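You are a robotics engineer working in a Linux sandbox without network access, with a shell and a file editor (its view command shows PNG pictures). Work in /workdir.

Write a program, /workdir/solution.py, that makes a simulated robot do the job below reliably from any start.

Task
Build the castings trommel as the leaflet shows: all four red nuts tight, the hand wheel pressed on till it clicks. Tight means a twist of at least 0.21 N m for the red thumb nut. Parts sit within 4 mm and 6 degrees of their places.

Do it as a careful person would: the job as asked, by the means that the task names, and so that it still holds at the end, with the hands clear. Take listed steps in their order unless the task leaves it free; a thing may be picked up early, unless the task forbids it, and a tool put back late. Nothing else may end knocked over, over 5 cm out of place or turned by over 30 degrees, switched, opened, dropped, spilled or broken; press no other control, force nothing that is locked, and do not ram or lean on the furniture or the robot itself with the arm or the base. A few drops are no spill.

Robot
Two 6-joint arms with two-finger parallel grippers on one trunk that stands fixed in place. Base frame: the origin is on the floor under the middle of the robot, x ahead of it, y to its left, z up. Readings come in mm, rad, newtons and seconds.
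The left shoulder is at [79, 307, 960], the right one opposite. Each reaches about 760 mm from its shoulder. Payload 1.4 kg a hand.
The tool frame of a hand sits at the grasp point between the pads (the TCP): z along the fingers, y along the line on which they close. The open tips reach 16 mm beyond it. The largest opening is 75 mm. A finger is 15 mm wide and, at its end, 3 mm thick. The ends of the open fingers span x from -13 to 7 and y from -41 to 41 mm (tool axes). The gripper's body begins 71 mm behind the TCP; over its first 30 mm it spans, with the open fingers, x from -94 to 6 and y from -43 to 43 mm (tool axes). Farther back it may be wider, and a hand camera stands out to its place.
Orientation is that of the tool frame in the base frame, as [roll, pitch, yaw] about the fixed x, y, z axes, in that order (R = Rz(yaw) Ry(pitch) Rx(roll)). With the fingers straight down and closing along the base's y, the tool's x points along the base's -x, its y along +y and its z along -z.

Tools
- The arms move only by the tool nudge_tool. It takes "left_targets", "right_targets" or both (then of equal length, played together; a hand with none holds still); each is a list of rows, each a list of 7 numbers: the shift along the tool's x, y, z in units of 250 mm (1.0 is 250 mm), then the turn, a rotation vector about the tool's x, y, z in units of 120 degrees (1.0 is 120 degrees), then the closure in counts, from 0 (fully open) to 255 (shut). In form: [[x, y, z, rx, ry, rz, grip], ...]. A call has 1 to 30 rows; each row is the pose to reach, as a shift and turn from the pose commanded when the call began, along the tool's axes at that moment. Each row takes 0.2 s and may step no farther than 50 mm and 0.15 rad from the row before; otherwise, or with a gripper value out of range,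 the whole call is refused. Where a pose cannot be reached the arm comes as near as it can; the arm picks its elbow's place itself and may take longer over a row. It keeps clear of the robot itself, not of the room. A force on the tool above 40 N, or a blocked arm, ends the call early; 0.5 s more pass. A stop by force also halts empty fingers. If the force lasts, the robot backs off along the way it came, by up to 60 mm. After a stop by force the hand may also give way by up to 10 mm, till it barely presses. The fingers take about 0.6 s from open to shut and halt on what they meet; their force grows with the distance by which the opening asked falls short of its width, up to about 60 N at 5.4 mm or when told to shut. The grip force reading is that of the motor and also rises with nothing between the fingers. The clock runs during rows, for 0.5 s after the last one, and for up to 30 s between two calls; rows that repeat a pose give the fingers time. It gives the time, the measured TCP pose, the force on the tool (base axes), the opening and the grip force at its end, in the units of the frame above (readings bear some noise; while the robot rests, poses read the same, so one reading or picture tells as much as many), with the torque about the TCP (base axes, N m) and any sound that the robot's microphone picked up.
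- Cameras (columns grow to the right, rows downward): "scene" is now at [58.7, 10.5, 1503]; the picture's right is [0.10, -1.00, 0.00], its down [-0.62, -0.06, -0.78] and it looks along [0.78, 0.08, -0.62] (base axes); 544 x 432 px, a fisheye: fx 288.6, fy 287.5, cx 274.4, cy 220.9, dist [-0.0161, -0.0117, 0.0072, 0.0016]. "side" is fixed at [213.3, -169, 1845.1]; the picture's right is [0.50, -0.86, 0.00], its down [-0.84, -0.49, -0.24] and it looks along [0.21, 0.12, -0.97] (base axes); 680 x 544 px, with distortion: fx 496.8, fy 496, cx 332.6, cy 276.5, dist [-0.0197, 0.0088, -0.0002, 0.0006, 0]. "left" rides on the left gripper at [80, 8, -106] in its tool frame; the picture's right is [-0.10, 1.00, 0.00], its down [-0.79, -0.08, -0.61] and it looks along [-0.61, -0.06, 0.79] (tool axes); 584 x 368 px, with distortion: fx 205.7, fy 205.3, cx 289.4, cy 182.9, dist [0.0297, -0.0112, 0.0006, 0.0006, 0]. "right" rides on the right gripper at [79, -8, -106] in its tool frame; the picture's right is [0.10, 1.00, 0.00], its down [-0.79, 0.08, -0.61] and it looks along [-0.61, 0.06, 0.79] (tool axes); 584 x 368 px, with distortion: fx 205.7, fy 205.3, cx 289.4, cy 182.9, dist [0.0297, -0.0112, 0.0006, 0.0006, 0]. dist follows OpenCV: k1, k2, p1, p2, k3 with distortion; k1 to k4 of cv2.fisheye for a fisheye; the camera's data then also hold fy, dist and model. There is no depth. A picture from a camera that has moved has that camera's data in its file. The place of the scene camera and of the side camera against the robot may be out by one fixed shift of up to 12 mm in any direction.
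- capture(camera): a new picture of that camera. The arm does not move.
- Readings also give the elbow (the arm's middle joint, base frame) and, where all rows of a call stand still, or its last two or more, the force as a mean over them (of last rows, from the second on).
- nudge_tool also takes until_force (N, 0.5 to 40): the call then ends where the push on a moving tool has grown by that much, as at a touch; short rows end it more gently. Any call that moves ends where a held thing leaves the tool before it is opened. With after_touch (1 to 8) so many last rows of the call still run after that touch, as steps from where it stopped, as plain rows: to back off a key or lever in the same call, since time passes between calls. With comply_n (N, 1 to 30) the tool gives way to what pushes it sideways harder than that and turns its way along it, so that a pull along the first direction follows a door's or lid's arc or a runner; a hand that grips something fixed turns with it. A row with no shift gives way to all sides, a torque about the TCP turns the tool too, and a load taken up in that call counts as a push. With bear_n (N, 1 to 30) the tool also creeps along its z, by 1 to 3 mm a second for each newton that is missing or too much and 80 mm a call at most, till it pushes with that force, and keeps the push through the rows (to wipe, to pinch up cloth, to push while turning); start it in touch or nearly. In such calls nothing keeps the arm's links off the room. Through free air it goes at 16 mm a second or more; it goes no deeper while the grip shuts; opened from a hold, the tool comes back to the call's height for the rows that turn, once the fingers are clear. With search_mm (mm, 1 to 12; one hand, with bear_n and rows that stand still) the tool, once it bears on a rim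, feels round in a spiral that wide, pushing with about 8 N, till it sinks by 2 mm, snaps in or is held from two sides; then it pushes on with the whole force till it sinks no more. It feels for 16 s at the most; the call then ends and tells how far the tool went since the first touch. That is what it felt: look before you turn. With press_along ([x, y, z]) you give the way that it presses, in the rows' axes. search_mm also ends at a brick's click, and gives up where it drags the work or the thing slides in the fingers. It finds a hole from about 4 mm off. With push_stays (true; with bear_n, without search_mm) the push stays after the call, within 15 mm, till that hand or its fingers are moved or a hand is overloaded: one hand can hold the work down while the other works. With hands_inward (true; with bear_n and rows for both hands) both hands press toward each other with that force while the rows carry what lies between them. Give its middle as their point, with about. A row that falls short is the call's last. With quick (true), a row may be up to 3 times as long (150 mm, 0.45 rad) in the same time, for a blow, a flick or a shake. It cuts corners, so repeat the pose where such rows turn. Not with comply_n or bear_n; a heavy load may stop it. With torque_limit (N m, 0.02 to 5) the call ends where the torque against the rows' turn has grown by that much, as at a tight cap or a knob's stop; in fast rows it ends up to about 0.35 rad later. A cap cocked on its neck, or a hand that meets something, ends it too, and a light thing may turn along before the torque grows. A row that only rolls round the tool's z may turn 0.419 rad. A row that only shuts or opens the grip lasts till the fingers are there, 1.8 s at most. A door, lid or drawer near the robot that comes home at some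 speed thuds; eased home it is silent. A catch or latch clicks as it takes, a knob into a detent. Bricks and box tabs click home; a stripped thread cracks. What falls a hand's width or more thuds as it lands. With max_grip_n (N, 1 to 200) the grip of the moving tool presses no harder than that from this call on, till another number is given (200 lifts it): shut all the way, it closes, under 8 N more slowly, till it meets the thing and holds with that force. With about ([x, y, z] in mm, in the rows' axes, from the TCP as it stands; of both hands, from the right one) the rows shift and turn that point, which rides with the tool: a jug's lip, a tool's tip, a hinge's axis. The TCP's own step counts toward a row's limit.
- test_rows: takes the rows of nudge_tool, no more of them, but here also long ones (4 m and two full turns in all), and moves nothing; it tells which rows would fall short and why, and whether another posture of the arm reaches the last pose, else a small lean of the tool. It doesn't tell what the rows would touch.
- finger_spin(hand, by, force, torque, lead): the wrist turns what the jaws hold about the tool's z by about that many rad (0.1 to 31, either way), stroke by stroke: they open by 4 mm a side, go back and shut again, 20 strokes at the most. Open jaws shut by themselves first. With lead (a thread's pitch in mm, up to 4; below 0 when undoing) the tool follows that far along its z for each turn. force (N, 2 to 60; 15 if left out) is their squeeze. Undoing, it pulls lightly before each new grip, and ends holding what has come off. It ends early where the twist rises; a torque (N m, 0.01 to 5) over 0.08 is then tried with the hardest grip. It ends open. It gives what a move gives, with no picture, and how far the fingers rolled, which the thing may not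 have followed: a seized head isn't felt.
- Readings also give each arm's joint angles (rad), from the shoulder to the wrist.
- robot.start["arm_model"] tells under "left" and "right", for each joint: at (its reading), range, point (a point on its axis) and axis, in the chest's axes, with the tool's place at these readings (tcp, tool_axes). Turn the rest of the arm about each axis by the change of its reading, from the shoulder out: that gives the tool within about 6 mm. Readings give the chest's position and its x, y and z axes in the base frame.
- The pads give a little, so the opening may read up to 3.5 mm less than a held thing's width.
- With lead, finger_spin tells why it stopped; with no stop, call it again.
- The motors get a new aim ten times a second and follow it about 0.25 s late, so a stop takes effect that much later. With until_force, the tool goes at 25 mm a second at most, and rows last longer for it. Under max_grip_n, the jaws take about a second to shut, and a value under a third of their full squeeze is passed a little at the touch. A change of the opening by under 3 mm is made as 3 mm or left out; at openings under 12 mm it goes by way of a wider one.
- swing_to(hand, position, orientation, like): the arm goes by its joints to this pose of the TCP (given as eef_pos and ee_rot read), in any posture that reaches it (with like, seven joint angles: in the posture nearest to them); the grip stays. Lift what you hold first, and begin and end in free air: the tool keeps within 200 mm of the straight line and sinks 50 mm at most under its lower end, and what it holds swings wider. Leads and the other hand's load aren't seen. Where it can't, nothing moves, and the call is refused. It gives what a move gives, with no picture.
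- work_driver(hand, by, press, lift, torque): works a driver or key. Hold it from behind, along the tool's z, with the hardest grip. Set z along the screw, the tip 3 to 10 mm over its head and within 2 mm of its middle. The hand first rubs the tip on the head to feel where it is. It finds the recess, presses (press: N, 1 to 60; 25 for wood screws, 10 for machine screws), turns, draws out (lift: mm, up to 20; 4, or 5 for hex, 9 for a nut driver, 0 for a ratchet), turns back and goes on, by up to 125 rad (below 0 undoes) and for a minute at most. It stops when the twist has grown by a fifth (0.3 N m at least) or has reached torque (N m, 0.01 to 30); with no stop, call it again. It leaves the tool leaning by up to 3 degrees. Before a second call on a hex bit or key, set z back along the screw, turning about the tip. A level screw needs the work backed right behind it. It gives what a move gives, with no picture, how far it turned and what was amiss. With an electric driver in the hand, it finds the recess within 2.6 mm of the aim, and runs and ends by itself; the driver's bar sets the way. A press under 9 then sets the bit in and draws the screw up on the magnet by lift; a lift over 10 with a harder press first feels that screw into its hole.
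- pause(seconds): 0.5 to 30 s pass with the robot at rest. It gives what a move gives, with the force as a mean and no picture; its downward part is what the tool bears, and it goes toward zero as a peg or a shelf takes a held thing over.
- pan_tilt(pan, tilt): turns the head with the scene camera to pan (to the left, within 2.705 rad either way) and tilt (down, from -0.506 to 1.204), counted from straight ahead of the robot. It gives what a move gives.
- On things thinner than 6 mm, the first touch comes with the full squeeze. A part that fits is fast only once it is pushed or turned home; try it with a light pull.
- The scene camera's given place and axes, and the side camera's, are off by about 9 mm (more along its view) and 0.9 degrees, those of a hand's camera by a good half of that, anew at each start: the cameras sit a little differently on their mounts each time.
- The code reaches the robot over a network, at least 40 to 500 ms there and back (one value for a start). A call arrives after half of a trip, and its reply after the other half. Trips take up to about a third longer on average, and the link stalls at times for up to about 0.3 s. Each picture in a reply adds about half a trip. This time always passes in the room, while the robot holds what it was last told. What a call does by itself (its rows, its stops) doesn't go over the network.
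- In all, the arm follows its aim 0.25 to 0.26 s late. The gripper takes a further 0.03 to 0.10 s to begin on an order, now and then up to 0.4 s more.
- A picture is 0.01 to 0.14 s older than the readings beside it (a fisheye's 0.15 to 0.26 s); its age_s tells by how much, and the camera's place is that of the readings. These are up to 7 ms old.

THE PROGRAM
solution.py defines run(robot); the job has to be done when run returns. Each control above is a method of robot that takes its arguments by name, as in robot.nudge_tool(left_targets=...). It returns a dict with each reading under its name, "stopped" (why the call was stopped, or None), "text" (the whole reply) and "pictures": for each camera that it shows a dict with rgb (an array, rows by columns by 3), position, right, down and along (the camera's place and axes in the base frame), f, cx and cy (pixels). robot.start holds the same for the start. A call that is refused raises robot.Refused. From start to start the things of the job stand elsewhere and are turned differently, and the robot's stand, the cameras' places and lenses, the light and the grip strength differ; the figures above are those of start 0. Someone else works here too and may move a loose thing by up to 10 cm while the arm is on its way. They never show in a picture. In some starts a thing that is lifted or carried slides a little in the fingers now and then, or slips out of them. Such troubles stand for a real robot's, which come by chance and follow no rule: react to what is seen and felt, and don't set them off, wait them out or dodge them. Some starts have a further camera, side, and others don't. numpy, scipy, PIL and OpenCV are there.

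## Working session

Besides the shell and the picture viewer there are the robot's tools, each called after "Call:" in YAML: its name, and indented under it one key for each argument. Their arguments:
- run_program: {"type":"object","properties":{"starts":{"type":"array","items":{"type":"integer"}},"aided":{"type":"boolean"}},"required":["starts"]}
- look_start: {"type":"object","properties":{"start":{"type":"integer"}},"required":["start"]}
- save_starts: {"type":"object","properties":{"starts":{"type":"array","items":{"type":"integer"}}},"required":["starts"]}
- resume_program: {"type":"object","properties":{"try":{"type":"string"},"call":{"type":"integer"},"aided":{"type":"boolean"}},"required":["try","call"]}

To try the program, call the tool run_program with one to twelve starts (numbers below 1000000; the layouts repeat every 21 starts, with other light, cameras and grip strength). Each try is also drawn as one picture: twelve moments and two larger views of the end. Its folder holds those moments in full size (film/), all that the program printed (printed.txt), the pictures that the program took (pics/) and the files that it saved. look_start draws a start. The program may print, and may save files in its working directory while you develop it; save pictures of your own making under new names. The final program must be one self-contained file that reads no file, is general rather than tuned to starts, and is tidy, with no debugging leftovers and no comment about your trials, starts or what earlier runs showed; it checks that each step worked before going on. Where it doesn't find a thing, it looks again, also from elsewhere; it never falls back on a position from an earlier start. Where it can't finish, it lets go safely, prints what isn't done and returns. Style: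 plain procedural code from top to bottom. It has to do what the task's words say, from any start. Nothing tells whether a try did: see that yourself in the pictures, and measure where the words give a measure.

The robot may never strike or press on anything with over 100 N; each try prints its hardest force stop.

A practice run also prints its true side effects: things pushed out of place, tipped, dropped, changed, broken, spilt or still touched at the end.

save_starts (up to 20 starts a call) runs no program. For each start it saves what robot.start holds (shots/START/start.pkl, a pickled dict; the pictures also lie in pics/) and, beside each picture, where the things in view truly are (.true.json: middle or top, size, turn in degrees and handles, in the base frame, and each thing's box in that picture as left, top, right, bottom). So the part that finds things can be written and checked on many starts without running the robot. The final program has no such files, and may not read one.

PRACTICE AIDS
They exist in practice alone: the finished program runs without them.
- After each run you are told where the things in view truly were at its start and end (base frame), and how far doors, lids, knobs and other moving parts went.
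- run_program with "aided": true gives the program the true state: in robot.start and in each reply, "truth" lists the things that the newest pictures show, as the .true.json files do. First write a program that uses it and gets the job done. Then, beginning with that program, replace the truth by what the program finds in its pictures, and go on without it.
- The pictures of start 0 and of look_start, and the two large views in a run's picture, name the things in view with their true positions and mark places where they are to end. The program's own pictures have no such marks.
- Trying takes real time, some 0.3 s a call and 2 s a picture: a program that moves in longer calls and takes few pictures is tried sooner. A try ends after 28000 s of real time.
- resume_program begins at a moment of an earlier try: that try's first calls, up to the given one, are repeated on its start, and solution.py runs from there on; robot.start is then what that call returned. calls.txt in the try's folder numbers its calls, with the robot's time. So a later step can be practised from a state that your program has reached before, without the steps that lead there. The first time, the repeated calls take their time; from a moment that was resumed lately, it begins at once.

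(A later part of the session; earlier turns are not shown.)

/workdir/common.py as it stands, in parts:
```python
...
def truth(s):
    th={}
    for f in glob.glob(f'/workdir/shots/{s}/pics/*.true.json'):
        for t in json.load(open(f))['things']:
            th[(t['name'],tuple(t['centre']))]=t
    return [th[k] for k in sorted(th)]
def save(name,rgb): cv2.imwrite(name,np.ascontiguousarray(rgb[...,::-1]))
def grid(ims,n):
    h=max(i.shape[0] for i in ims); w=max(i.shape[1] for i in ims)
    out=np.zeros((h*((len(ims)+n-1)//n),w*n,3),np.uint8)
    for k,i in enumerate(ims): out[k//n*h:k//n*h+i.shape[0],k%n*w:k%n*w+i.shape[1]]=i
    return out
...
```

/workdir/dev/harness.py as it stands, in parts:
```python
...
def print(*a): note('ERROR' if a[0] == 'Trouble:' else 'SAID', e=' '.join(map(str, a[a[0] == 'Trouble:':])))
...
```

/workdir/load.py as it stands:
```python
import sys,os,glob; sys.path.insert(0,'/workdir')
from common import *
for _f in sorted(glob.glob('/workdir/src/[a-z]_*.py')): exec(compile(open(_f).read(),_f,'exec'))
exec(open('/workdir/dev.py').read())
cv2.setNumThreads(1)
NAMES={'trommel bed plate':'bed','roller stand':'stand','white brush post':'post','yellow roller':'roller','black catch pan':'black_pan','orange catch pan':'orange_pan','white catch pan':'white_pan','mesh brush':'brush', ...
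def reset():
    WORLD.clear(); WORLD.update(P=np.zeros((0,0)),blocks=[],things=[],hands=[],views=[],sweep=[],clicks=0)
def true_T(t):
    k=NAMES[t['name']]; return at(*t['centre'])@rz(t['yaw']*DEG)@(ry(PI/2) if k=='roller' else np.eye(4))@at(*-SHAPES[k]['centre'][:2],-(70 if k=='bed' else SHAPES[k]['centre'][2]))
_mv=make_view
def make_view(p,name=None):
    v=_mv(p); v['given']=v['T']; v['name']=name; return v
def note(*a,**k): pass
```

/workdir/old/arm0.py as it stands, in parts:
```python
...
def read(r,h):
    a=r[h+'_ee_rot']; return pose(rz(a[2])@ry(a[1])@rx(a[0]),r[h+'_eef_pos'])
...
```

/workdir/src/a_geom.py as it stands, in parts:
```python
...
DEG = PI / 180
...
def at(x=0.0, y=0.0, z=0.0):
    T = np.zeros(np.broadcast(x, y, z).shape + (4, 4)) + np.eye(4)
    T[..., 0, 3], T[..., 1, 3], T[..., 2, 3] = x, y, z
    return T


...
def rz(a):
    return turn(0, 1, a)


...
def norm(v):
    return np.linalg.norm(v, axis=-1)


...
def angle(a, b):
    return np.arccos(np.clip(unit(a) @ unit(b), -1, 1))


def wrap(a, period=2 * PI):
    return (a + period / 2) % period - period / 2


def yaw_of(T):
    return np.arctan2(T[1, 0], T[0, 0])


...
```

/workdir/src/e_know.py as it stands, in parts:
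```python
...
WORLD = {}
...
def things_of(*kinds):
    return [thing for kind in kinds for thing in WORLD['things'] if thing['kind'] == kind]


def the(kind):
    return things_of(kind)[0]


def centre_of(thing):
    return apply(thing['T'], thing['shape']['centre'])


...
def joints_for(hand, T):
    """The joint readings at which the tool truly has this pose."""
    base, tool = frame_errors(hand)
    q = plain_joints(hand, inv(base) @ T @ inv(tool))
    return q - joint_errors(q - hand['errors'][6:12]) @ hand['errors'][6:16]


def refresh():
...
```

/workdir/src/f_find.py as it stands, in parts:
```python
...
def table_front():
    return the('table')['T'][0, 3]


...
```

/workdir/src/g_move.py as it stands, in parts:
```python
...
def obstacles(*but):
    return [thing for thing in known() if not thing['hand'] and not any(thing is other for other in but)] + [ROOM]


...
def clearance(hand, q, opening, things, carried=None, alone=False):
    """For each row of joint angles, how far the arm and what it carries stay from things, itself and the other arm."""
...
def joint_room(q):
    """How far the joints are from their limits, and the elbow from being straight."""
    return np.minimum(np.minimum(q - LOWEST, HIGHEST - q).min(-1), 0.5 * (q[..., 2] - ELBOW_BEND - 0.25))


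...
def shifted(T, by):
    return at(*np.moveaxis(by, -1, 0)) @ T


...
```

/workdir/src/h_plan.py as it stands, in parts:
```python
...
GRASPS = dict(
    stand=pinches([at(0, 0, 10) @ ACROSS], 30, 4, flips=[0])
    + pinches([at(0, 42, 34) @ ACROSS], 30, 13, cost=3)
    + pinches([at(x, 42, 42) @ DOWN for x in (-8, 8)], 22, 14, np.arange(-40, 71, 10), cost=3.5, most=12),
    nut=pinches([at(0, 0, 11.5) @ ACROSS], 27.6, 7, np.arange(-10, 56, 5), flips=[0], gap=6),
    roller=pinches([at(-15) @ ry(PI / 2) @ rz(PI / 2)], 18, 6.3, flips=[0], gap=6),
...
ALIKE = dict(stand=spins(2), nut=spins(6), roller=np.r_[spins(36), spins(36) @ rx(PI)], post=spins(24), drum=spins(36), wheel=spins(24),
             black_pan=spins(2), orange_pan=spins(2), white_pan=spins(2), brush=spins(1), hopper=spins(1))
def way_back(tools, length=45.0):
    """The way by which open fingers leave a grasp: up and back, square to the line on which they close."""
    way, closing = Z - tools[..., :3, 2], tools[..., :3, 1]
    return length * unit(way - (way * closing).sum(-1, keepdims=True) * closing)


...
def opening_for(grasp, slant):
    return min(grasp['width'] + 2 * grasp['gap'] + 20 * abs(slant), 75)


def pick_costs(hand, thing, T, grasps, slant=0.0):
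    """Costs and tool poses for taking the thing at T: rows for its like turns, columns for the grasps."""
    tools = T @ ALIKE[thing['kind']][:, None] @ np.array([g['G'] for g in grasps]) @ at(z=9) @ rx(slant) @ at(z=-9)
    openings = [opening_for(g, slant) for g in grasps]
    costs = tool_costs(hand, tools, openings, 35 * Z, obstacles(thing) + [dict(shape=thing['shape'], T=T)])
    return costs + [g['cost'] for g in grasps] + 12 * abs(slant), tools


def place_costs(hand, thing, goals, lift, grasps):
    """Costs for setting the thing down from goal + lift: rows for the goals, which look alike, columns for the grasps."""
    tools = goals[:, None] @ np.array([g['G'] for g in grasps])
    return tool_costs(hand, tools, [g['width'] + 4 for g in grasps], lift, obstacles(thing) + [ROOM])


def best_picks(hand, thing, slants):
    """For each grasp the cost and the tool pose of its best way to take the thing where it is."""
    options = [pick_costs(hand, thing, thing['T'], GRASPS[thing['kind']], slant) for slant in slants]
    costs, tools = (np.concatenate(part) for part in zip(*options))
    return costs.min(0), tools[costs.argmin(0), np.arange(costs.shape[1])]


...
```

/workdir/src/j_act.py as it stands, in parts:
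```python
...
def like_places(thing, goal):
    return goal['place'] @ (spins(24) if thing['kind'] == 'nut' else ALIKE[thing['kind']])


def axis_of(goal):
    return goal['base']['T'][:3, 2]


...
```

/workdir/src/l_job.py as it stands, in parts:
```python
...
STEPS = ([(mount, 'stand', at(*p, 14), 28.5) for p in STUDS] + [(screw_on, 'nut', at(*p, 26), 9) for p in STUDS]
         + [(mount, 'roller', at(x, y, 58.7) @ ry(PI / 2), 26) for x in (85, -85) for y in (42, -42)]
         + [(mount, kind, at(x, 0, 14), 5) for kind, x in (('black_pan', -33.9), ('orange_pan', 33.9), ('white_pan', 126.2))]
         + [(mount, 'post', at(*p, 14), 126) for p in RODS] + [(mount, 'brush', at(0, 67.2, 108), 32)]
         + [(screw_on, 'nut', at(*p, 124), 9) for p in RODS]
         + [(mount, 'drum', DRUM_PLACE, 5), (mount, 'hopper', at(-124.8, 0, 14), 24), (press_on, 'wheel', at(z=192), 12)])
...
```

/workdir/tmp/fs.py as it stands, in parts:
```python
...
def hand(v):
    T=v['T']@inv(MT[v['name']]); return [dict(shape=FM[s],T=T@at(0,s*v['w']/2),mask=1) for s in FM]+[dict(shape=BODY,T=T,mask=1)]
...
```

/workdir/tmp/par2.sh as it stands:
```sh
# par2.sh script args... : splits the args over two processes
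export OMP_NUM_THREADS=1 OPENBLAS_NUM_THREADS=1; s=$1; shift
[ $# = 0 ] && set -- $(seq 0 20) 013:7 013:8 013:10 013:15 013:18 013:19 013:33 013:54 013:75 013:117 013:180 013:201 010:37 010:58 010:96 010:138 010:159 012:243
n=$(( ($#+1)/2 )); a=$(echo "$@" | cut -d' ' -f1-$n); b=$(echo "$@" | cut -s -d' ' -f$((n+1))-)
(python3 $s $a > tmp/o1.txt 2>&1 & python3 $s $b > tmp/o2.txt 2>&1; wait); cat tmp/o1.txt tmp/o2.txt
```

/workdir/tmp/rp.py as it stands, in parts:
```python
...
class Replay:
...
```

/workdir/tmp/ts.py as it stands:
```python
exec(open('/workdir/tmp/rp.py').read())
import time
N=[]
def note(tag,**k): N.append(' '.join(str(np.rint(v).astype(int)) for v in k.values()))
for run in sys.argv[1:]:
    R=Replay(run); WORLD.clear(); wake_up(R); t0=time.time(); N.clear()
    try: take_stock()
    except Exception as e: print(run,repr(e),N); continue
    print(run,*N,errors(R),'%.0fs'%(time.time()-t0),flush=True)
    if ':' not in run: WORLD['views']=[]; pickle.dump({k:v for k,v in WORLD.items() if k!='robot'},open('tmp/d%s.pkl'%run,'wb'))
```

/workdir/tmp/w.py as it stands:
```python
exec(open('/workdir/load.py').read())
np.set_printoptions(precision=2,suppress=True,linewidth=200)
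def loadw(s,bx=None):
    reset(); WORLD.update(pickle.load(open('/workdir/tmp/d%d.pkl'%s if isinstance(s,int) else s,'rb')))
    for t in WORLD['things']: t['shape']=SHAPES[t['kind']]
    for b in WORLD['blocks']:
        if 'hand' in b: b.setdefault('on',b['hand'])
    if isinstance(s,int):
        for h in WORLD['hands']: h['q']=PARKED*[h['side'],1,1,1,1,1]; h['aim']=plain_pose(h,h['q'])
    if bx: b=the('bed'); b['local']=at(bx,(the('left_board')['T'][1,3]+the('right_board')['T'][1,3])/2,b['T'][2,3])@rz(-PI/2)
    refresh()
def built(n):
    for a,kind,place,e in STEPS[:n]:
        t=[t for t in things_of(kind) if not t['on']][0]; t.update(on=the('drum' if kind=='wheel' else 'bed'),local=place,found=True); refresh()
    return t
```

```bash
cd /workdir && export OMP_NUM_THREADS=1 OPENBLAS_NUM_THREADS=1
cat > tmp/dg.py <<'E'
exec(open('/workdir/tmp/w.py').read())
np.set_printoptions(precision=0,suppress=True)
def setup(s,n):
    loadw(s); f=table_front(); loadw(s,None if s in(11,12) else np.clip(f+110,410,430))
    if n: built(n)
    a,kind,place,e=STEPS[n]
    return [t for t in things_of(kind) if not t['on']],dict(base=the('drum' if kind=='wheel' else 'bed'),place=place@at(z=7.5*(kind=='nut')),entry=e)
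if __name__=='__main__':
  for a in sys.argv[1:]:
    s,n=map(int,a.split(':')); ts,goal=setup(s,n)
    for t in ts:
        G=GRASPS[t['kind']]; c=centre_of(t); hand=min(WORLD['hands'],key=lambda h:norm(c-h['shoulder'])); d=c-hand['shoulder']
        picks=best_picks(hand,t,[0,.2,-.2,.4,-.4])[0]
        places=[place_costs(h,t,goal['base']['T']@at(z=1)@like_places(t,goal),axis_of(goal)*(goal['entry']+22),G).min(0) for h in WORLD['hands']]
        tools=(t['T']@ALIKE[t['kind']][:,None]@np.array([g['G'] for g in G])).reshape(-1,4,4); q=joints_for(hand,tools); room=joint_room(q); ok=room>0.04; why=''
        if ok.any():
            op=np.tile([opening_for(g,0) for g in G],len(ALIKE[t['kind']]))[ok]; obs=obstacles()
            g=np.array([clearance(hand,q[ok],op,[o],alone=True) for o in obs]); k=g.min(0).argmax(); why='%s %.1f tilt %.0f'%(obs[g[:,k].argmin()].get('kind','room'),g[:,k].min(),angle(tools[ok][k][:3,2],-Z)/DEG)
        print(s,t['kind'],c,'dist %.0f relyaw %.0f lean %.0f'%(norm(d[:2]),wrap(yaw_of(t['T'])-np.arctan2(d[1],d[0]))/DEG,angle(t['T'][:3,2],Z)/DEG),'pick %.1f place %.1f %.1f'%(picks.min(),places[0].min(),places[1].min()),'room %.2f'%room.max(),why,t['found'])
E
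python3 tmp/dg.py 0:4 4:0 15:2 20:10 $(for s in $(seq 0 20); do echo $s:13; done) 2:16 7:16 11:16 13:16 19:16 18:17 6:17 1:17; grep -A3 'brush=\| drum=' src/b_parts.py | head -12 | cut -c1-200
```

```text
0 roller [507. 190. 769.] dist 461 relyaw -81 lean 88 pick 0.1 place 0.0 0.0 room 0.82 left_board 4.7 tilt 40 True
0 roller [573. 188. 769.] dist 525 relyaw -75 lean 89 pick 0.1 place 0.0 0.0 room 0.82 left_board 5.1 tilt 30 True
0 roller [509. 252. 769.] dist 451 relyaw -82 lean 89 pick 0.1 place 0.0 0.0 room 0.85 left_board 5.1 tilt 40 True
0 roller [576. 250. 769.] dist 518 relyaw -82 lean 89 pick 0.1 place 0.0 0.0 room 0.79 left_board 4.9 tilt 40 True
4 stand [414. 269. 776.] dist 355 relyaw 95 lean 0 pick 2.2 place 0.0 0.0 room 0.83 stand 7.0 tilt 10 True
4 stand [325. 444. 771.] dist 302 relyaw 133 lean 170 pick inf place 0.0 0.0 room -0.52  True
15 nut [ 450. -217.  757.] dist 399 relyaw -46 lean 0 pick 0.4 place 0.0 0.0 room 0.85 nut 2.4 tilt 25 True
15 nut [ 424. -278.  757.] dist 365 relyaw 86 lean 0 pick 0.4 place 0.0 0.0 room 0.84 nut 2.6 tilt 10 True
15 nut [ 575. -259.  757.] dist 516 relyaw 128 lean 0 pick 0.4 place 0.0 0.0 room 0.72 nut 2.6 tilt 10 True
15 nut [ 312. -231.  755.] dist 262 relyaw -109 lean 90 pick inf place 0.0 0.0 room -0.12  True
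20 white_pan [ 610. -357.  766.] dist 553 relyaw 168 lean 175 pick inf place 0.0 0.0 room -0.39  True
0 brush [ 657. -383.  757.] dist 602 relyaw -7 lean 2 pick 0.2 place 0.0 0.0 room 0.65 brush 3.8 tilt 40 True
1 brush [ 637. -292.  757.] dist 577 relyaw 98 lean 0 pick 2.8 place 0.0 0.0 room -0.31  True
2 brush [ 654. -268.  758.] dist 594 relyaw -95 lean 1 pick 6.3 place 0.0 0.0 room -0.68  True
3 brush [ 625. -235.  756.] dist 568 relyaw -93 lean 4 pick 6.4 place 0.0 0.3 room -0.70  True
4 brush [ 666. -221.  757.] dist 611 relyaw -97 lean 0 pick 6.9 place 0.0 0.0 room -0.80  True
5 brush [ 634. -235.  757.] dist 578 relyaw 59 lean 0 pick 0.3 place 0.0 0.0 room 0.40 brush 3.8 tilt 40 True
6 brush [ 614. -238.  756.] dist 557 relyaw 93 lean 0 pick 2.8 place 0.0 0.0 room -0.27  True
7 brush [ 652. -281.  757.] dist 592 relyaw 176 lean 2 pick 0.3 place 0.0 0.0 room 0.56 brush 3.8 tilt 39 True
8 brush [ 667. -231.  757.] dist 611 relyaw -96 lean 0 pick 6.6 place 0.0 0.0 room -0.72  True
9 brush [ 596. -270.  759.] dist 537 relyaw -166 lean 1 pick 0.2 place 0.0 0.0 room 0.79 brush 3.8 tilt 40 True
10 brush [ 637. -249.  757.] dist 579 relyaw -95 lean 0 pick inf place 0.0 0.0 room -0.75  True
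11 brush [ 571. -403.  756.] dist 522 relyaw 103 lean 0 pick 0.2 place 0.0 0.0 room 0.30 brush 3.8 tilt 40 True
12 brush [ 573. -235.  757.] dist 517 relyaw -97 lean 0 pick 0.7 place 0.0 0.0 room 0.24 brush 3.8 tilt 40 True
13 brush [ 615. -250.  755.] dist 557 relyaw -108 lean 3 pick 3.1 place 0.0 0.0 room -0.25  True
14 brush [ 646. -288.  757.] dist 586 relyaw -93 lean 0 pick inf place 0.0 0.0 room -0.60  True
15 brush [ 641. -315.  757.] dist 582 relyaw -87 lean 0 pick 6.7 place 0.0 0.0 room -0.71  True
16 brush [ 622. -327.  755.] dist 563 relyaw 112 lean 1 pick 0.3 place 0.0 0.0 room 0.34 brush 3.8 tilt 40 True
17 brush [ 554. -231.  757.] dist 499 relyaw -96 lean 0 pick 0.2 place 0.0 0.0 room 0.32 brush 3.9 tilt 40 True
18 brush [ 685. -168.  757.] dist 639 relyaw -104 lean 1 pick 6.5 place 0.0 0.0 room -0.60  True
19 brush [ 542. -161.  757.] dist 502 relyaw -103 lean 0 pick 0.2 place 0.0 0.0 room 0.30 brush 3.8 tilt 40 True
20 brush [ 696. -216.  756.] dist 642 relyaw 150 lean 0 pick 0.4 place 0.0 0.0 room 0.50 brush 3.8 tilt 40 True
2 drum [584. 469. 851.] dist 551 relyaw 9 lean 0 pick 1.8 place 0.0 0.0 room 0.21 drum 2.1 tilt 90 True
7 drum [526. 378. 851.] dist 473 relyaw -19 lean 0 pick inf place 0.0 0.0 room 0.13 drum 2.1 tilt 90 True
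11 drum [504. 503. 850.] dist 488 relyaw 4 lean 8 pick 0.6 place 0.0 0.0 room 0.33 drum 2.1 tilt 82 True
13 drum [513. 541. 851.] dist 513 relyaw 4 lean 0 pick inf place 0.0 0.0 room 0.12 drum 2.1 tilt 90 True
19 drum [548. 490. 850.] dist 524 relyaw -11 lean 0 pick inf place 0.0 0.0 room 0.20 drum 2.1 tilt 90 True
18 hopper [786. 488. 765.] dist 750 relyaw -89 lean 77 pick 8.3 place 0.0 inf room 0.40 left_board 3.1 tilt 46 True
6 hopper [366. 582. 765.] dist 416 relyaw -169 lean 76 pick 1.6 place 0.0 inf room 0.57 hopper 7.0 tilt 44 True
1 hopper [659. 354. 812.] dist 601 relyaw 124 lean 2 pick 0.7 place 0.0 inf room 0.64 hopper 9.0 tilt 77 True
    brush=make_shape([piece for s in (1, -1) for piece in (
        ('beech', box(0, 78 * s, -2, 20, 0, 16), rod(5.2, -0.05, 16.05, at(45 * s, 9))),
        ('black', box(10.6 * s, 74 * s, -19.3, -2, 0.3, 11.3)))]),
    drum=make_shape(drum_pieces(), 4),
    hopper=make_shape(hopper_pieces()),
    wheel=make_shape([('black', rod(12, 0, 14.4)), ('black', rod(27.2, 14.4, 23.2)),
                      ('black', prism(circle(27.2, 28), 23.2, 25.2, top=circle(25.4, 28)))]))
--
                   post=[rx(PI / 2)], brush=[rx(PI), rx(-PI / 2)], drum=[rx(PI / 2)], wheel=[rx(PI), rx(43 * DEG)],
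                   hopper=[rx(76 * DEG), rx(-76 * DEG), ry(70 * DEG), ry(-79 * DEG), rx(PI)] + ON_SIDE,
                   black_pan=[ry(PI / 2), rx(PI)], orange_pan=[ry(PI / 2), rx(PI)], white_pan=[ry(PI / 2), rx(PI)])
PERIODS = dict(stand=PI, roller=PI, nut=PI / 3, black_pan=PI, orange_pan=PI, white_pan=PI)
```

```bash
cd /workdir && export OMP_NUM_THREADS=1 OPENBLAS_NUM_THREADS=1 && grep -A9 'def drum_pieces' src/b_parts.py | cut -c1-170; cat > tmp/t1.py <<'E'
__name__='x'
exec(open('/workdir/tmp/dg.py').read())
np.set_printoptions(precision=2)
print([t['size'] for t in truth(2) if 'brush' in t['name']])
for s in range(21):
    (t,),goal=setup(s,16); hand=WORLD['hands'][0]; c,T=pick_costs(hand,t,t['T'],GRASPS['drum']); k=np.unravel_index(c.argmin(),c.shape)
    print('%d: %.0f/%.0f %.1f'%(s,norm((centre_of(t)-hand['shoulder'])[:2]),angle(t['T'][:3,2],Z)/DEG,c.min()),end=' | ')
print()
(t,),goal=setup(7,16); hand=WORLD['hands'][0]; the('hopper')['found']=False
for d in (400,440,480,520,560,600,680):
    t['local']=at(*hand['shoulder'][:2],749)@rz(0.4)@at(d); refresh()
    c,T=pick_costs(hand,t,t['T'],GRASPS['drum']); q=joints_for(hand,T); r=joint_room(q); k=np.unravel_index(c.argmin() if c.min()<np.inf else r.argmax(),c.shape)
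    print(d,'%.1f'%c.min(),q[k],joints_for(hand,shifted(T[k],way_back(T[k]))))
E
python3 tmp/t1.py; python3 - <<'E'
exec(open('/workdir/tmp/rp.py').read())
ims=[]
for run,cam,k,c in (('15','right',3,(170,60,420,260)),('20','right',1,(170,130,420,330)),('4','left',3,(130,130,380,330))):
    im=Replay(run).P[cam][k][0]['rgb'][::-1,::-1]; ims.append(np.ascontiguousarray(im[100:,60:524]))
save('tmp/v.png',grid(ims,3))
E
```

```text
def drum_pieces():
    return ([('blue', rod(56, z, z + 10), rod(43, z - 0.05, z + 10.05)) for z in (0, 85, 170)]
            + [('blue', rod(12, 170, 192)), ('steel', rod(6, 192, 204)), ('grey', rod(46, 10, 170), rod(45, 9.95, 170.05))])


def hopper_pieces():
    side = rx(PI / 2)
    return [('grey', prism([(-13, 0), (5, 0), (5, 77), (-13, 81.6)], -9, 9, side)),
            ('grey', prism([(-30, 86), (30, 70.5), (30, 94), (8, 130), (-30, 130)], -28, 28, side),
             prism([(-28.2, 87.3), (30.05, 72.3), (30.05, 94.02), (8.03, 130.05), (-28.2, 130.05)], -26.2, 26.2, side))]
[[156.0, 40.0, 16.0], [18.0, 18.0, 94.0], [18.0, 18.0, 94.0]]
0: 479/0 inf | 1: 564/0 0.6 | 2: 551/0 1.8 | 3: 609/0 inf | 4: 665/8 0.5 | 5: 514/0 1.6 | 6: 577/8 0.5 | 7: 473/0 inf | 8: 603/0 1.0 | 9: 533/0 1.6 | 10: 499/0 1.3 | 11: 488/8 0.6 | 12: 545/9 0.5 | 13: 513/0 inf | 14: 605/0 0.5 | 15: 476/0 3.2 | 16: 579/0 1.0 | 17: 511/1 1.5 | 18: 678/8 0.5 | 19: 524/0 inf | 20: 605/1 0.9 | 
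400 inf [ 1.02  1.03  2.09 -1.44  1.52 -1.45] [1.14 1.28 1.29 1.85 1.55 1.29]
440 inf [ 0.96  1.06  2.01 -1.46  1.46 -1.51] [ 1.08  0.97  2.04 -0.99  1.57 -1.12]
480 2.5 [-0.08  1.16  1.78 -1.41 -1.33  1.57] [-0.18  1.15  1.82 -1.44 -1.43  1.57]
520 1.4 [-0.04  1.21  1.64 -1.31 -1.29  1.57] [-0.14  1.19  1.69 -1.35 -1.39  1.57]
560 0.8 [ 0.83  1.19  1.63 -1.26  1.15 -1.57] [ 0.92  1.16  1.73 -1.32  1.24 -1.56]
600 0.5 [ 0.8   1.28  1.4  -1.12  1.12 -1.57] [ 0.88  1.23  1.52 -1.19  1.2  -1.56]
680 0.5 [ 0.14  1.33  1.31 -1.1  -1.11 -1.58] [ 0.06  1.28  1.43 -1.18 -1.19 -1.58]
```

View /workdir/tmp/v.png

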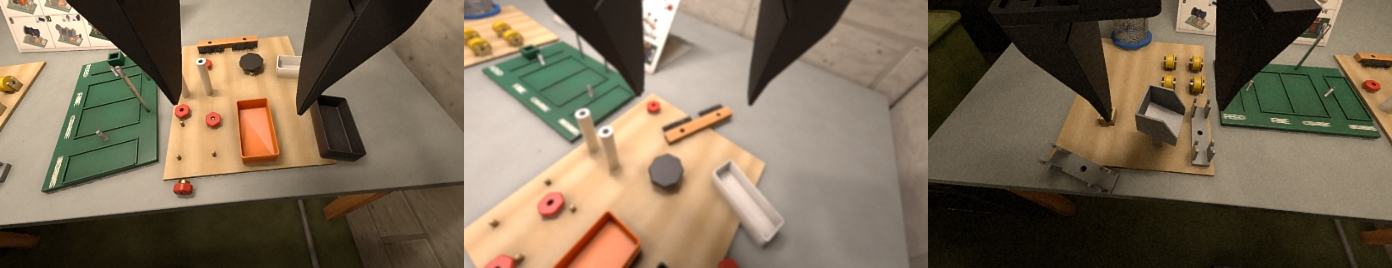

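```bash
cd /workdir && wc -l src/*.py
```

```text
   204 src/a_geom.py
   103 src/b_parts.py
   171 src/c_see.py
    43 src/d_arm.py
   182 src/e_know.py
   254 src/f_find.py
   234 src/g_move.py
   171 src/h_plan.py
   206 src/i_look.py
   241 src/j_act.py
   258 src/k_work.py
    64 src/l_job.py
  2131 total
```

```bash
cd /workdir && cat src/h_plan.py && cat tmp/dg.py && cat tmp/ed.py
```

```text
# ---------------------------------------------------------------- choosing grasps

DOWN, ACROSS = ry(PI), rz(PI / 2) @ ry(PI)
TILTS = np.arange(-30, 61, 10)


def spins(count):
    return rz(np.arange(count) * 2 * PI / count)


def pinches(frames, width, depth, tilts=TILTS, flips=(0, PI), gap=7.0, cost=0.0, most=16.0, aside=0.0):
    """Grasps that close along each frame's y and come along its z, tilted about y, with the tips at most depth beyond it."""
    return [dict(G=F @ rz(flip) @ ry(-a) @ at(aside, 0, reach - 16), width=width, gap=min(gap, (75 - width) / 2),
                 cost=cost + 0.5 * (a - 0.25) ** 2)
            for F in frames for flip in flips for a in np.multiply(tilts, DEG)
            for reach in [np.clip((depth - 7.5 * abs(np.sin(a)) - aside * np.sin(a)) / max(np.cos(a), 0.1), 2, most)]]


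def pan_grasps(half):
    return (pinches([at(0, y, 27) @ ACROSS for y in (-8, 0, 8)], 2 * half, 9, flips=[0])
            + pinches([at(half - 0.9, y, 27) @ ACROSS for y in (-8, 0, 8)], 1.8, 11, cost=0.3)
            + pinches([at(x, 54.1, 27) @ DOWN for x in (-5, 0, 5)], 1.8, 11, cost=0.3))


GRASPS = dict(
    stand=pinches([at(0, 0, 10) @ ACROSS], 30, 4, flips=[0])
    + pinches([at(0, 42, 34) @ ACROSS], 30, 13, cost=3)
    + pinches([at(x, 42, 42) @ DOWN for x in (-8, 8)], 22, 14, np.arange(-40, 71, 10), cost=3.5, most=12),
    nut=pinches([at(0, 0, 11.5) @ ACROSS], 27.6, 7, np.arange(-10, 56, 5), flips=[0], gap=6),
    roller=pinches([at(-15) @ ry(PI / 2) @ rz(PI / 2)], 18, 6.3, flips=[0], gap=6),
    post=pinches([at(0, 0, 82) @ DOWN], 18, 20, np.arange(-20, 91, 10), flips=[0], most=12, aside=3),
    black_pan=pan_grasps(30), orange_pan=pan_grasps(30), white_pan=pan_grasps(20.5),
    brush=pinches([at(x, 9, 13) @ DOWN for x in (-3, 0, 3)], 22, 6.5),
    drum=pinches([at(51, 0, 90) @ ry(-PI / 2) @ rz(PI / 2)], 10, 3.5, np.arange(-20, 21, 10), gap=9),
    hopper=pinches([at(-8, 0, 112) @ DOWN], 56, 30, np.arange(-90, 91, 15), most=12, gap=9)
    + pinches([at(0, 0, 91) @ rz(a) @ at(24) @ DOWN for a in (PI / 2, -PI / 2)], 60, 30, np.arange(-135, 136, 15), most=12, cost=1.5)
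    + pinches([at(-4, 0, z) @ rz(a) @ DOWN for a in (0, PI / 2) for z in (20, 45)], 18, 30, np.arange(-150, 151, 15), most=8, cost=2)
    + pinches(at(-4, 0, 12) @ spins(4) @ DOWN, 18, 30, np.arange(115, 136, 4), flips=[0], most=5, cost=4),
    wheel=pinches([at(0, 0, 20) @ DOWN], 54.4, 12, np.arange(-30, 56, 5), flips=[0], gap=8, most=12))


ALIKE = dict(stand=spins(2), nut=spins(6), roller=np.r_[spins(36), spins(36) @ rx(PI)], post=spins(24), drum=spins(36), wheel=spins(24),
             black_pan=spins(2), orange_pan=spins(2), white_pan=spins(2), brush=spins(1), hopper=spins(1))


def way_back(tools, length=45.0):
    """The way by which open fingers leave a grasp: up and back, square to the line on which they close."""
    way, closing = Z - tools[..., :3, 2], tools[..., :3, 1]
    return length * unit(way - (way * closing).sum(-1, keepdims=True) * closing)


def strain(hand, tools):
    """A cost for each tool pose that grows near the joints' limits, and is endless beyond them."""
    room = joint_room(joints_for(hand, tools))
    return np.where(room > 0.04, 40 * np.maximum(0.3 - room, 0) ** 2, np.inf)


def tool_costs(hand, tools, openings, lift, things, limit=400):
    """A cost for each tool pose from its reach and its room, there, on the way back and when lifted."""
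    shape, tools = tools.shape[:-2], tools.reshape(-1, 4, 4)
    openings, back = np.broadcast_to(openings, shape).ravel(), way_back(tools)
    stations = np.array([shifted(tools, by + 0 * back) for by in (0, 0.3 * back, back, 0.5 * lift, lift)])
    costs = strain(hand, stations[::2]).max(0)
    costs[np.argsort(costs)[limit:]] = np.inf
    for k, station in enumerate(stations):
        alive = np.flatnonzero(costs < np.inf)
        if len(alive):
            gap = clearance(hand, joints_for(hand, station[alive]), openings[alive], things[:len(things) - (k > 2)], alone=True)
            costs[alive] += np.where(gap > 0.3, 0.06 * np.maximum((5, 6, 12, 6, 8)[k] - gap, 0) ** 2 / (1 + k), np.inf)
    return costs.reshape(shape)


def opening_for(grasp, slant):
    return min(grasp['width'] + 2 * grasp['gap'] + 20 * abs(slant), 75)


def pick_costs(hand, thing, T, grasps, slant=0.0):
    """Costs and tool poses for taking the thing at T: rows for its like turns, columns for the grasps."""
    tools = T @ ALIKE[thing['kind']][:, None] @ np.array([g['G'] for g in grasps]) @ at(z=9) @ rx(slant) @ at(z=-9)
    openings = [opening_for(g, slant) for g in grasps]
    costs = tool_costs(hand, tools, openings, 35 * Z, obstacles(thing) + [dict(shape=thing['shape'], T=T)])
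    return costs + [g['cost'] for g in grasps] + 12 * abs(slant), tools


def place_costs(hand, thing, goals, lift, grasps):
    """Costs for setting the thing down from goal + lift: rows for the goals, which look alike, columns for the grasps."""
    tools = goals[:, None] @ np.array([g['G'] for g in grasps])
    return tool_costs(hand, tools, [g['width'] + 4 for g in grasps], lift, obstacles(thing) + [ROOM])


def best_picks(hand, thing, slants):
    """For each grasp the cost and the tool pose of its best way to take the thing where it is."""
    options = [pick_costs(hand, thing, thing['T'], GRASPS[thing['kind']], slant) for slant in slants]
    costs, tools = (np.concatenate(part) for part in zip(*options))
    return costs.min(0), tools[costs.argmin(0), np.arange(costs.shape[1])]


def under_bed(points, margin):
    """Which points lie where the bed is or is going to pass."""
    beds = np.array([the('bed')['T'], *WORLD['sweep']])
    return np.any([(np.abs(apply(T, points)[..., :2]) < np.add((152, 92), margin)).all(-1) for T in inv(beds)], 0)


def free_spots(thing, count):
    """Poses in which the thing could stand free on level ground, upright or lying as it does now. The roomiest come first."""
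    skin, front = skin_of(thing), table_front()
    rests = [np.eye(4)] if thing['T'][2, 2] > 0.9 else [np.eye(4), nearest_rest(thing)]
    rests = np.array([at(*-apply(R, thing['shape']['centre'])[:2], -apply(R, thing['shape']['points'])[:, 2].min()) @ R for R in rests])
    x, y, yaw = RANDOM.uniform((front + 20, -500, -PI), (600, 600, PI), (count, 3)).T
    spots = at(x, y, ground_under(np.c_[x, y, 0 * x + TABLE])) @ rz(yaw) @ rests[np.arange(count) % len(rests)]
    points = apply(spots, skin[::3])
    level = np.ptp(ground_under(points + 5 * unit(points - points.mean(1, keepdims=True))), axis=1) == 0
    level &= (points[..., 0].min(1) > front + 10) & ~under_bed(points, 15).any(1)
    spots, points = spots[level], points[level]
    points[..., 2] = np.maximum(points[..., 2], ground_under(points) + 9)
    parts = [other for other in obstacles(thing)[:-1] if other['kind'] not in LANDMARKS + ('table',)]
    order = np.argsort(-gaps(points, 0.0, parts, 25.0).min(1), kind='stable')
    return spots[order][gaps(points[order], 0.0, obstacles(thing)).min(1) > 8]


def nearest_rest(thing):
    """The way of lying that is nearest to how the thing lies or is held now."""
    if not thing['hand']:
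        return pose(thing['T'])
    rests = (np.array(OTHER_RESTS[thing['kind']])[:, None] @ ALIKE[thing['kind']]).reshape(-1, 4, 4)
    return rests[(rests[:, 2, :3] @ thing['T'][2, :3]).argmax()]


def stopover(thing, picks, places):
    """The best (cost, hand, grasp number, spot) for setting the thing down where a hand can take it on to its place."""
    kind, spots = thing['kind'], free_spots(thing, 1500)[:300]
    grasps, turns = GRASPS[kind], ALIKE[kind][::max(len(ALIKE[kind]) // 12, 1)]
    legs = [[(hand, k, costs[k]) for hand, costs in zip(WORLD['hands'], leg) for k in [np.argsort(costs)[:min(14, (costs < np.inf).sum())]]
             if len(k)] for leg in (picks, places)]
    if not (legs[0] and legs[1] and len(spots)):
        return np.inf, None, None, None
    rough = sum(np.min([(strain(hand, spots[:, None, None] @ turns[:, None] @ np.array([grasps[i]['G'] for i in k])) + costs).min((1, 2))
                        for hand, k, costs in leg], 0) for leg in legs)
    best = (np.inf, None, None, None)
    for n in np.argsort(rough)[:25]:
        if rough[n] < best[0] - 0.5:
            first, second = (min(((pick_costs(hand, thing, spots[n], [grasps[i] for i in k])[0].min(0) + costs, hand, k)
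                                  for hand, k, costs in leg), key=lambda option: option[0].min()) for leg in legs)
            option = (first[0].min() + second[0].min(), first[1], first[2][first[0].argmin()], spots[n])
            best = min(best, option, key=lambda option: option[0])
    return best


def plan_transfer(thing, goals, lift):
    """Which hand takes the thing and how, and where it first sets it down if no grasp serves at both ends."""
    grasps, hands = GRASPS[thing['kind']], WORLD['hands']
    places = np.array([place_costs(hand, thing, goals, lift, grasps).min(0) for hand in hands])
    for slants in ([0], [0, 0.2, -0.2, 0.4, -0.4]):
        picks, tools = (np.array(part) for part in zip(*[best_picks(hand, thing, slants) for hand in hands]))
        h, k = np.unravel_index((picks + places).argmin(), picks.shape)
        best = (picks[h, k] + places[h, k], hands[h], k, None)
        if best[0] < 4:
            break
    if best[0] > 6:
        cost, *rest = stopover(thing, picks, places)
        best = min(best, (cost + 4, *rest), key=lambda option: option[0])
    cost, hand, k, spot = best
    note('plan ' + thing['kind'], hand=hand['name'], cost=cost, k=k, spot=spot is not None)
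    if cost == np.inf:
        thing['found'] = False
        raise RuntimeError('no grasp takes the ' + thing['kind'] + ' to its place')
    tool, like = inv(thing['T']) @ tools[int(hand is hands[1]), k], ALIKE[thing['kind']] @ grasps[k]['G']
    G = like[(like[:, :3, :3] * tool[:3, :3]).sum((1, 2)).argmax()]
    return dict(grasps[k], hand=hand, tool=tool, G=G, opening=opening_for(grasps[k], angle(G[:3, 1], tool[:3, 1])), spot=spot)
exec(open('/workdir/tmp/w.py').read())
np.set_printoptions(precision=0,suppress=True)
def setup(s,n):
    loadw(s); f=table_front(); loadw(s,None if s in(11,12) else np.clip(f+110,410,430))
    if n: built(n)
    a,kind,place,e=STEPS[n]
    return [t for t in things_of(kind) if not t['on']],dict(base=the('drum' if kind=='wheel' else 'bed'),place=place@at(z=7.5*(kind=='nut')),entry=e)
if __name__=='__main__':
  for a in sys.argv[1:]:
    s,n=map(int,a.split(':')); ts,goal=setup(s,n)
    for t in ts:
        G=GRASPS[t['kind']]; c=centre_of(t); hand=min(WORLD['hands'],key=lambda h:norm(c-h['shoulder'])); d=c-hand['shoulder']
        picks=best_picks(hand,t,[0,.2,-.2,.4,-.4])[0]
        places=[place_costs(h,t,goal['base']['T']@at(z=1)@like_places(t,goal),axis_of(goal)*(goal['entry']+22),G).min(0) for h in WORLD['hands']]
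        tools=(t['T']@ALIKE[t['kind']][:,None]@np.array([g['G'] for g in G])).reshape(-1,4,4); q=joints_for(hand,tools); room=joint_room(q); ok=room>0.04; why=''
        if ok.any():
            op=np.tile([opening_for(g,0) for g in G],len(ALIKE[t['kind']]))[ok]; obs=obstacles()
            g=np.array([clearance(hand,q[ok],op,[o],alone=True) for o in obs]); k=g.min(0).argmax(); why='%s %.1f tilt %.0f'%(obs[g[:,k].argmin()].get('kind','room'),g[:,k].min(),angle(tools[ok][k][:3,2],-Z)/DEG)
        print(s,t['kind'],c,'dist %.0f relyaw %.0f lean %.0f'%(norm(d[:2]),wrap(yaw_of(t['T'])-np.arctan2(d[1],d[0]))/DEG,angle(t['T'][:3,2],Z)/DEG),'pick %.1f place %.1f %.1f'%(picks.min(),places[0].min(),places[1].min()),'room %.2f'%room.max(),why,t['found'])

def sub(f,a,b,n=1):
    f=__import__('glob').glob('/workdir/src/%s_*.py'%f)[0] if len(f)==1 else f
    s=open(f).read(); assert a in s,(f,a); open(f,'w').write(s.replace(a,b) if n==0 else s.replace(a,b,n))
def cut(f,a,b,new):
    f=__import__('glob').glob('/workdir/src/%s_*.py'%f)[0] if len(f)==1 else f
    s=open(f).read(); i=s.index(a); j=s.index(b,i+1) if b else len(s); open(f,'w').write(s[:i]+new+s[j:])
```

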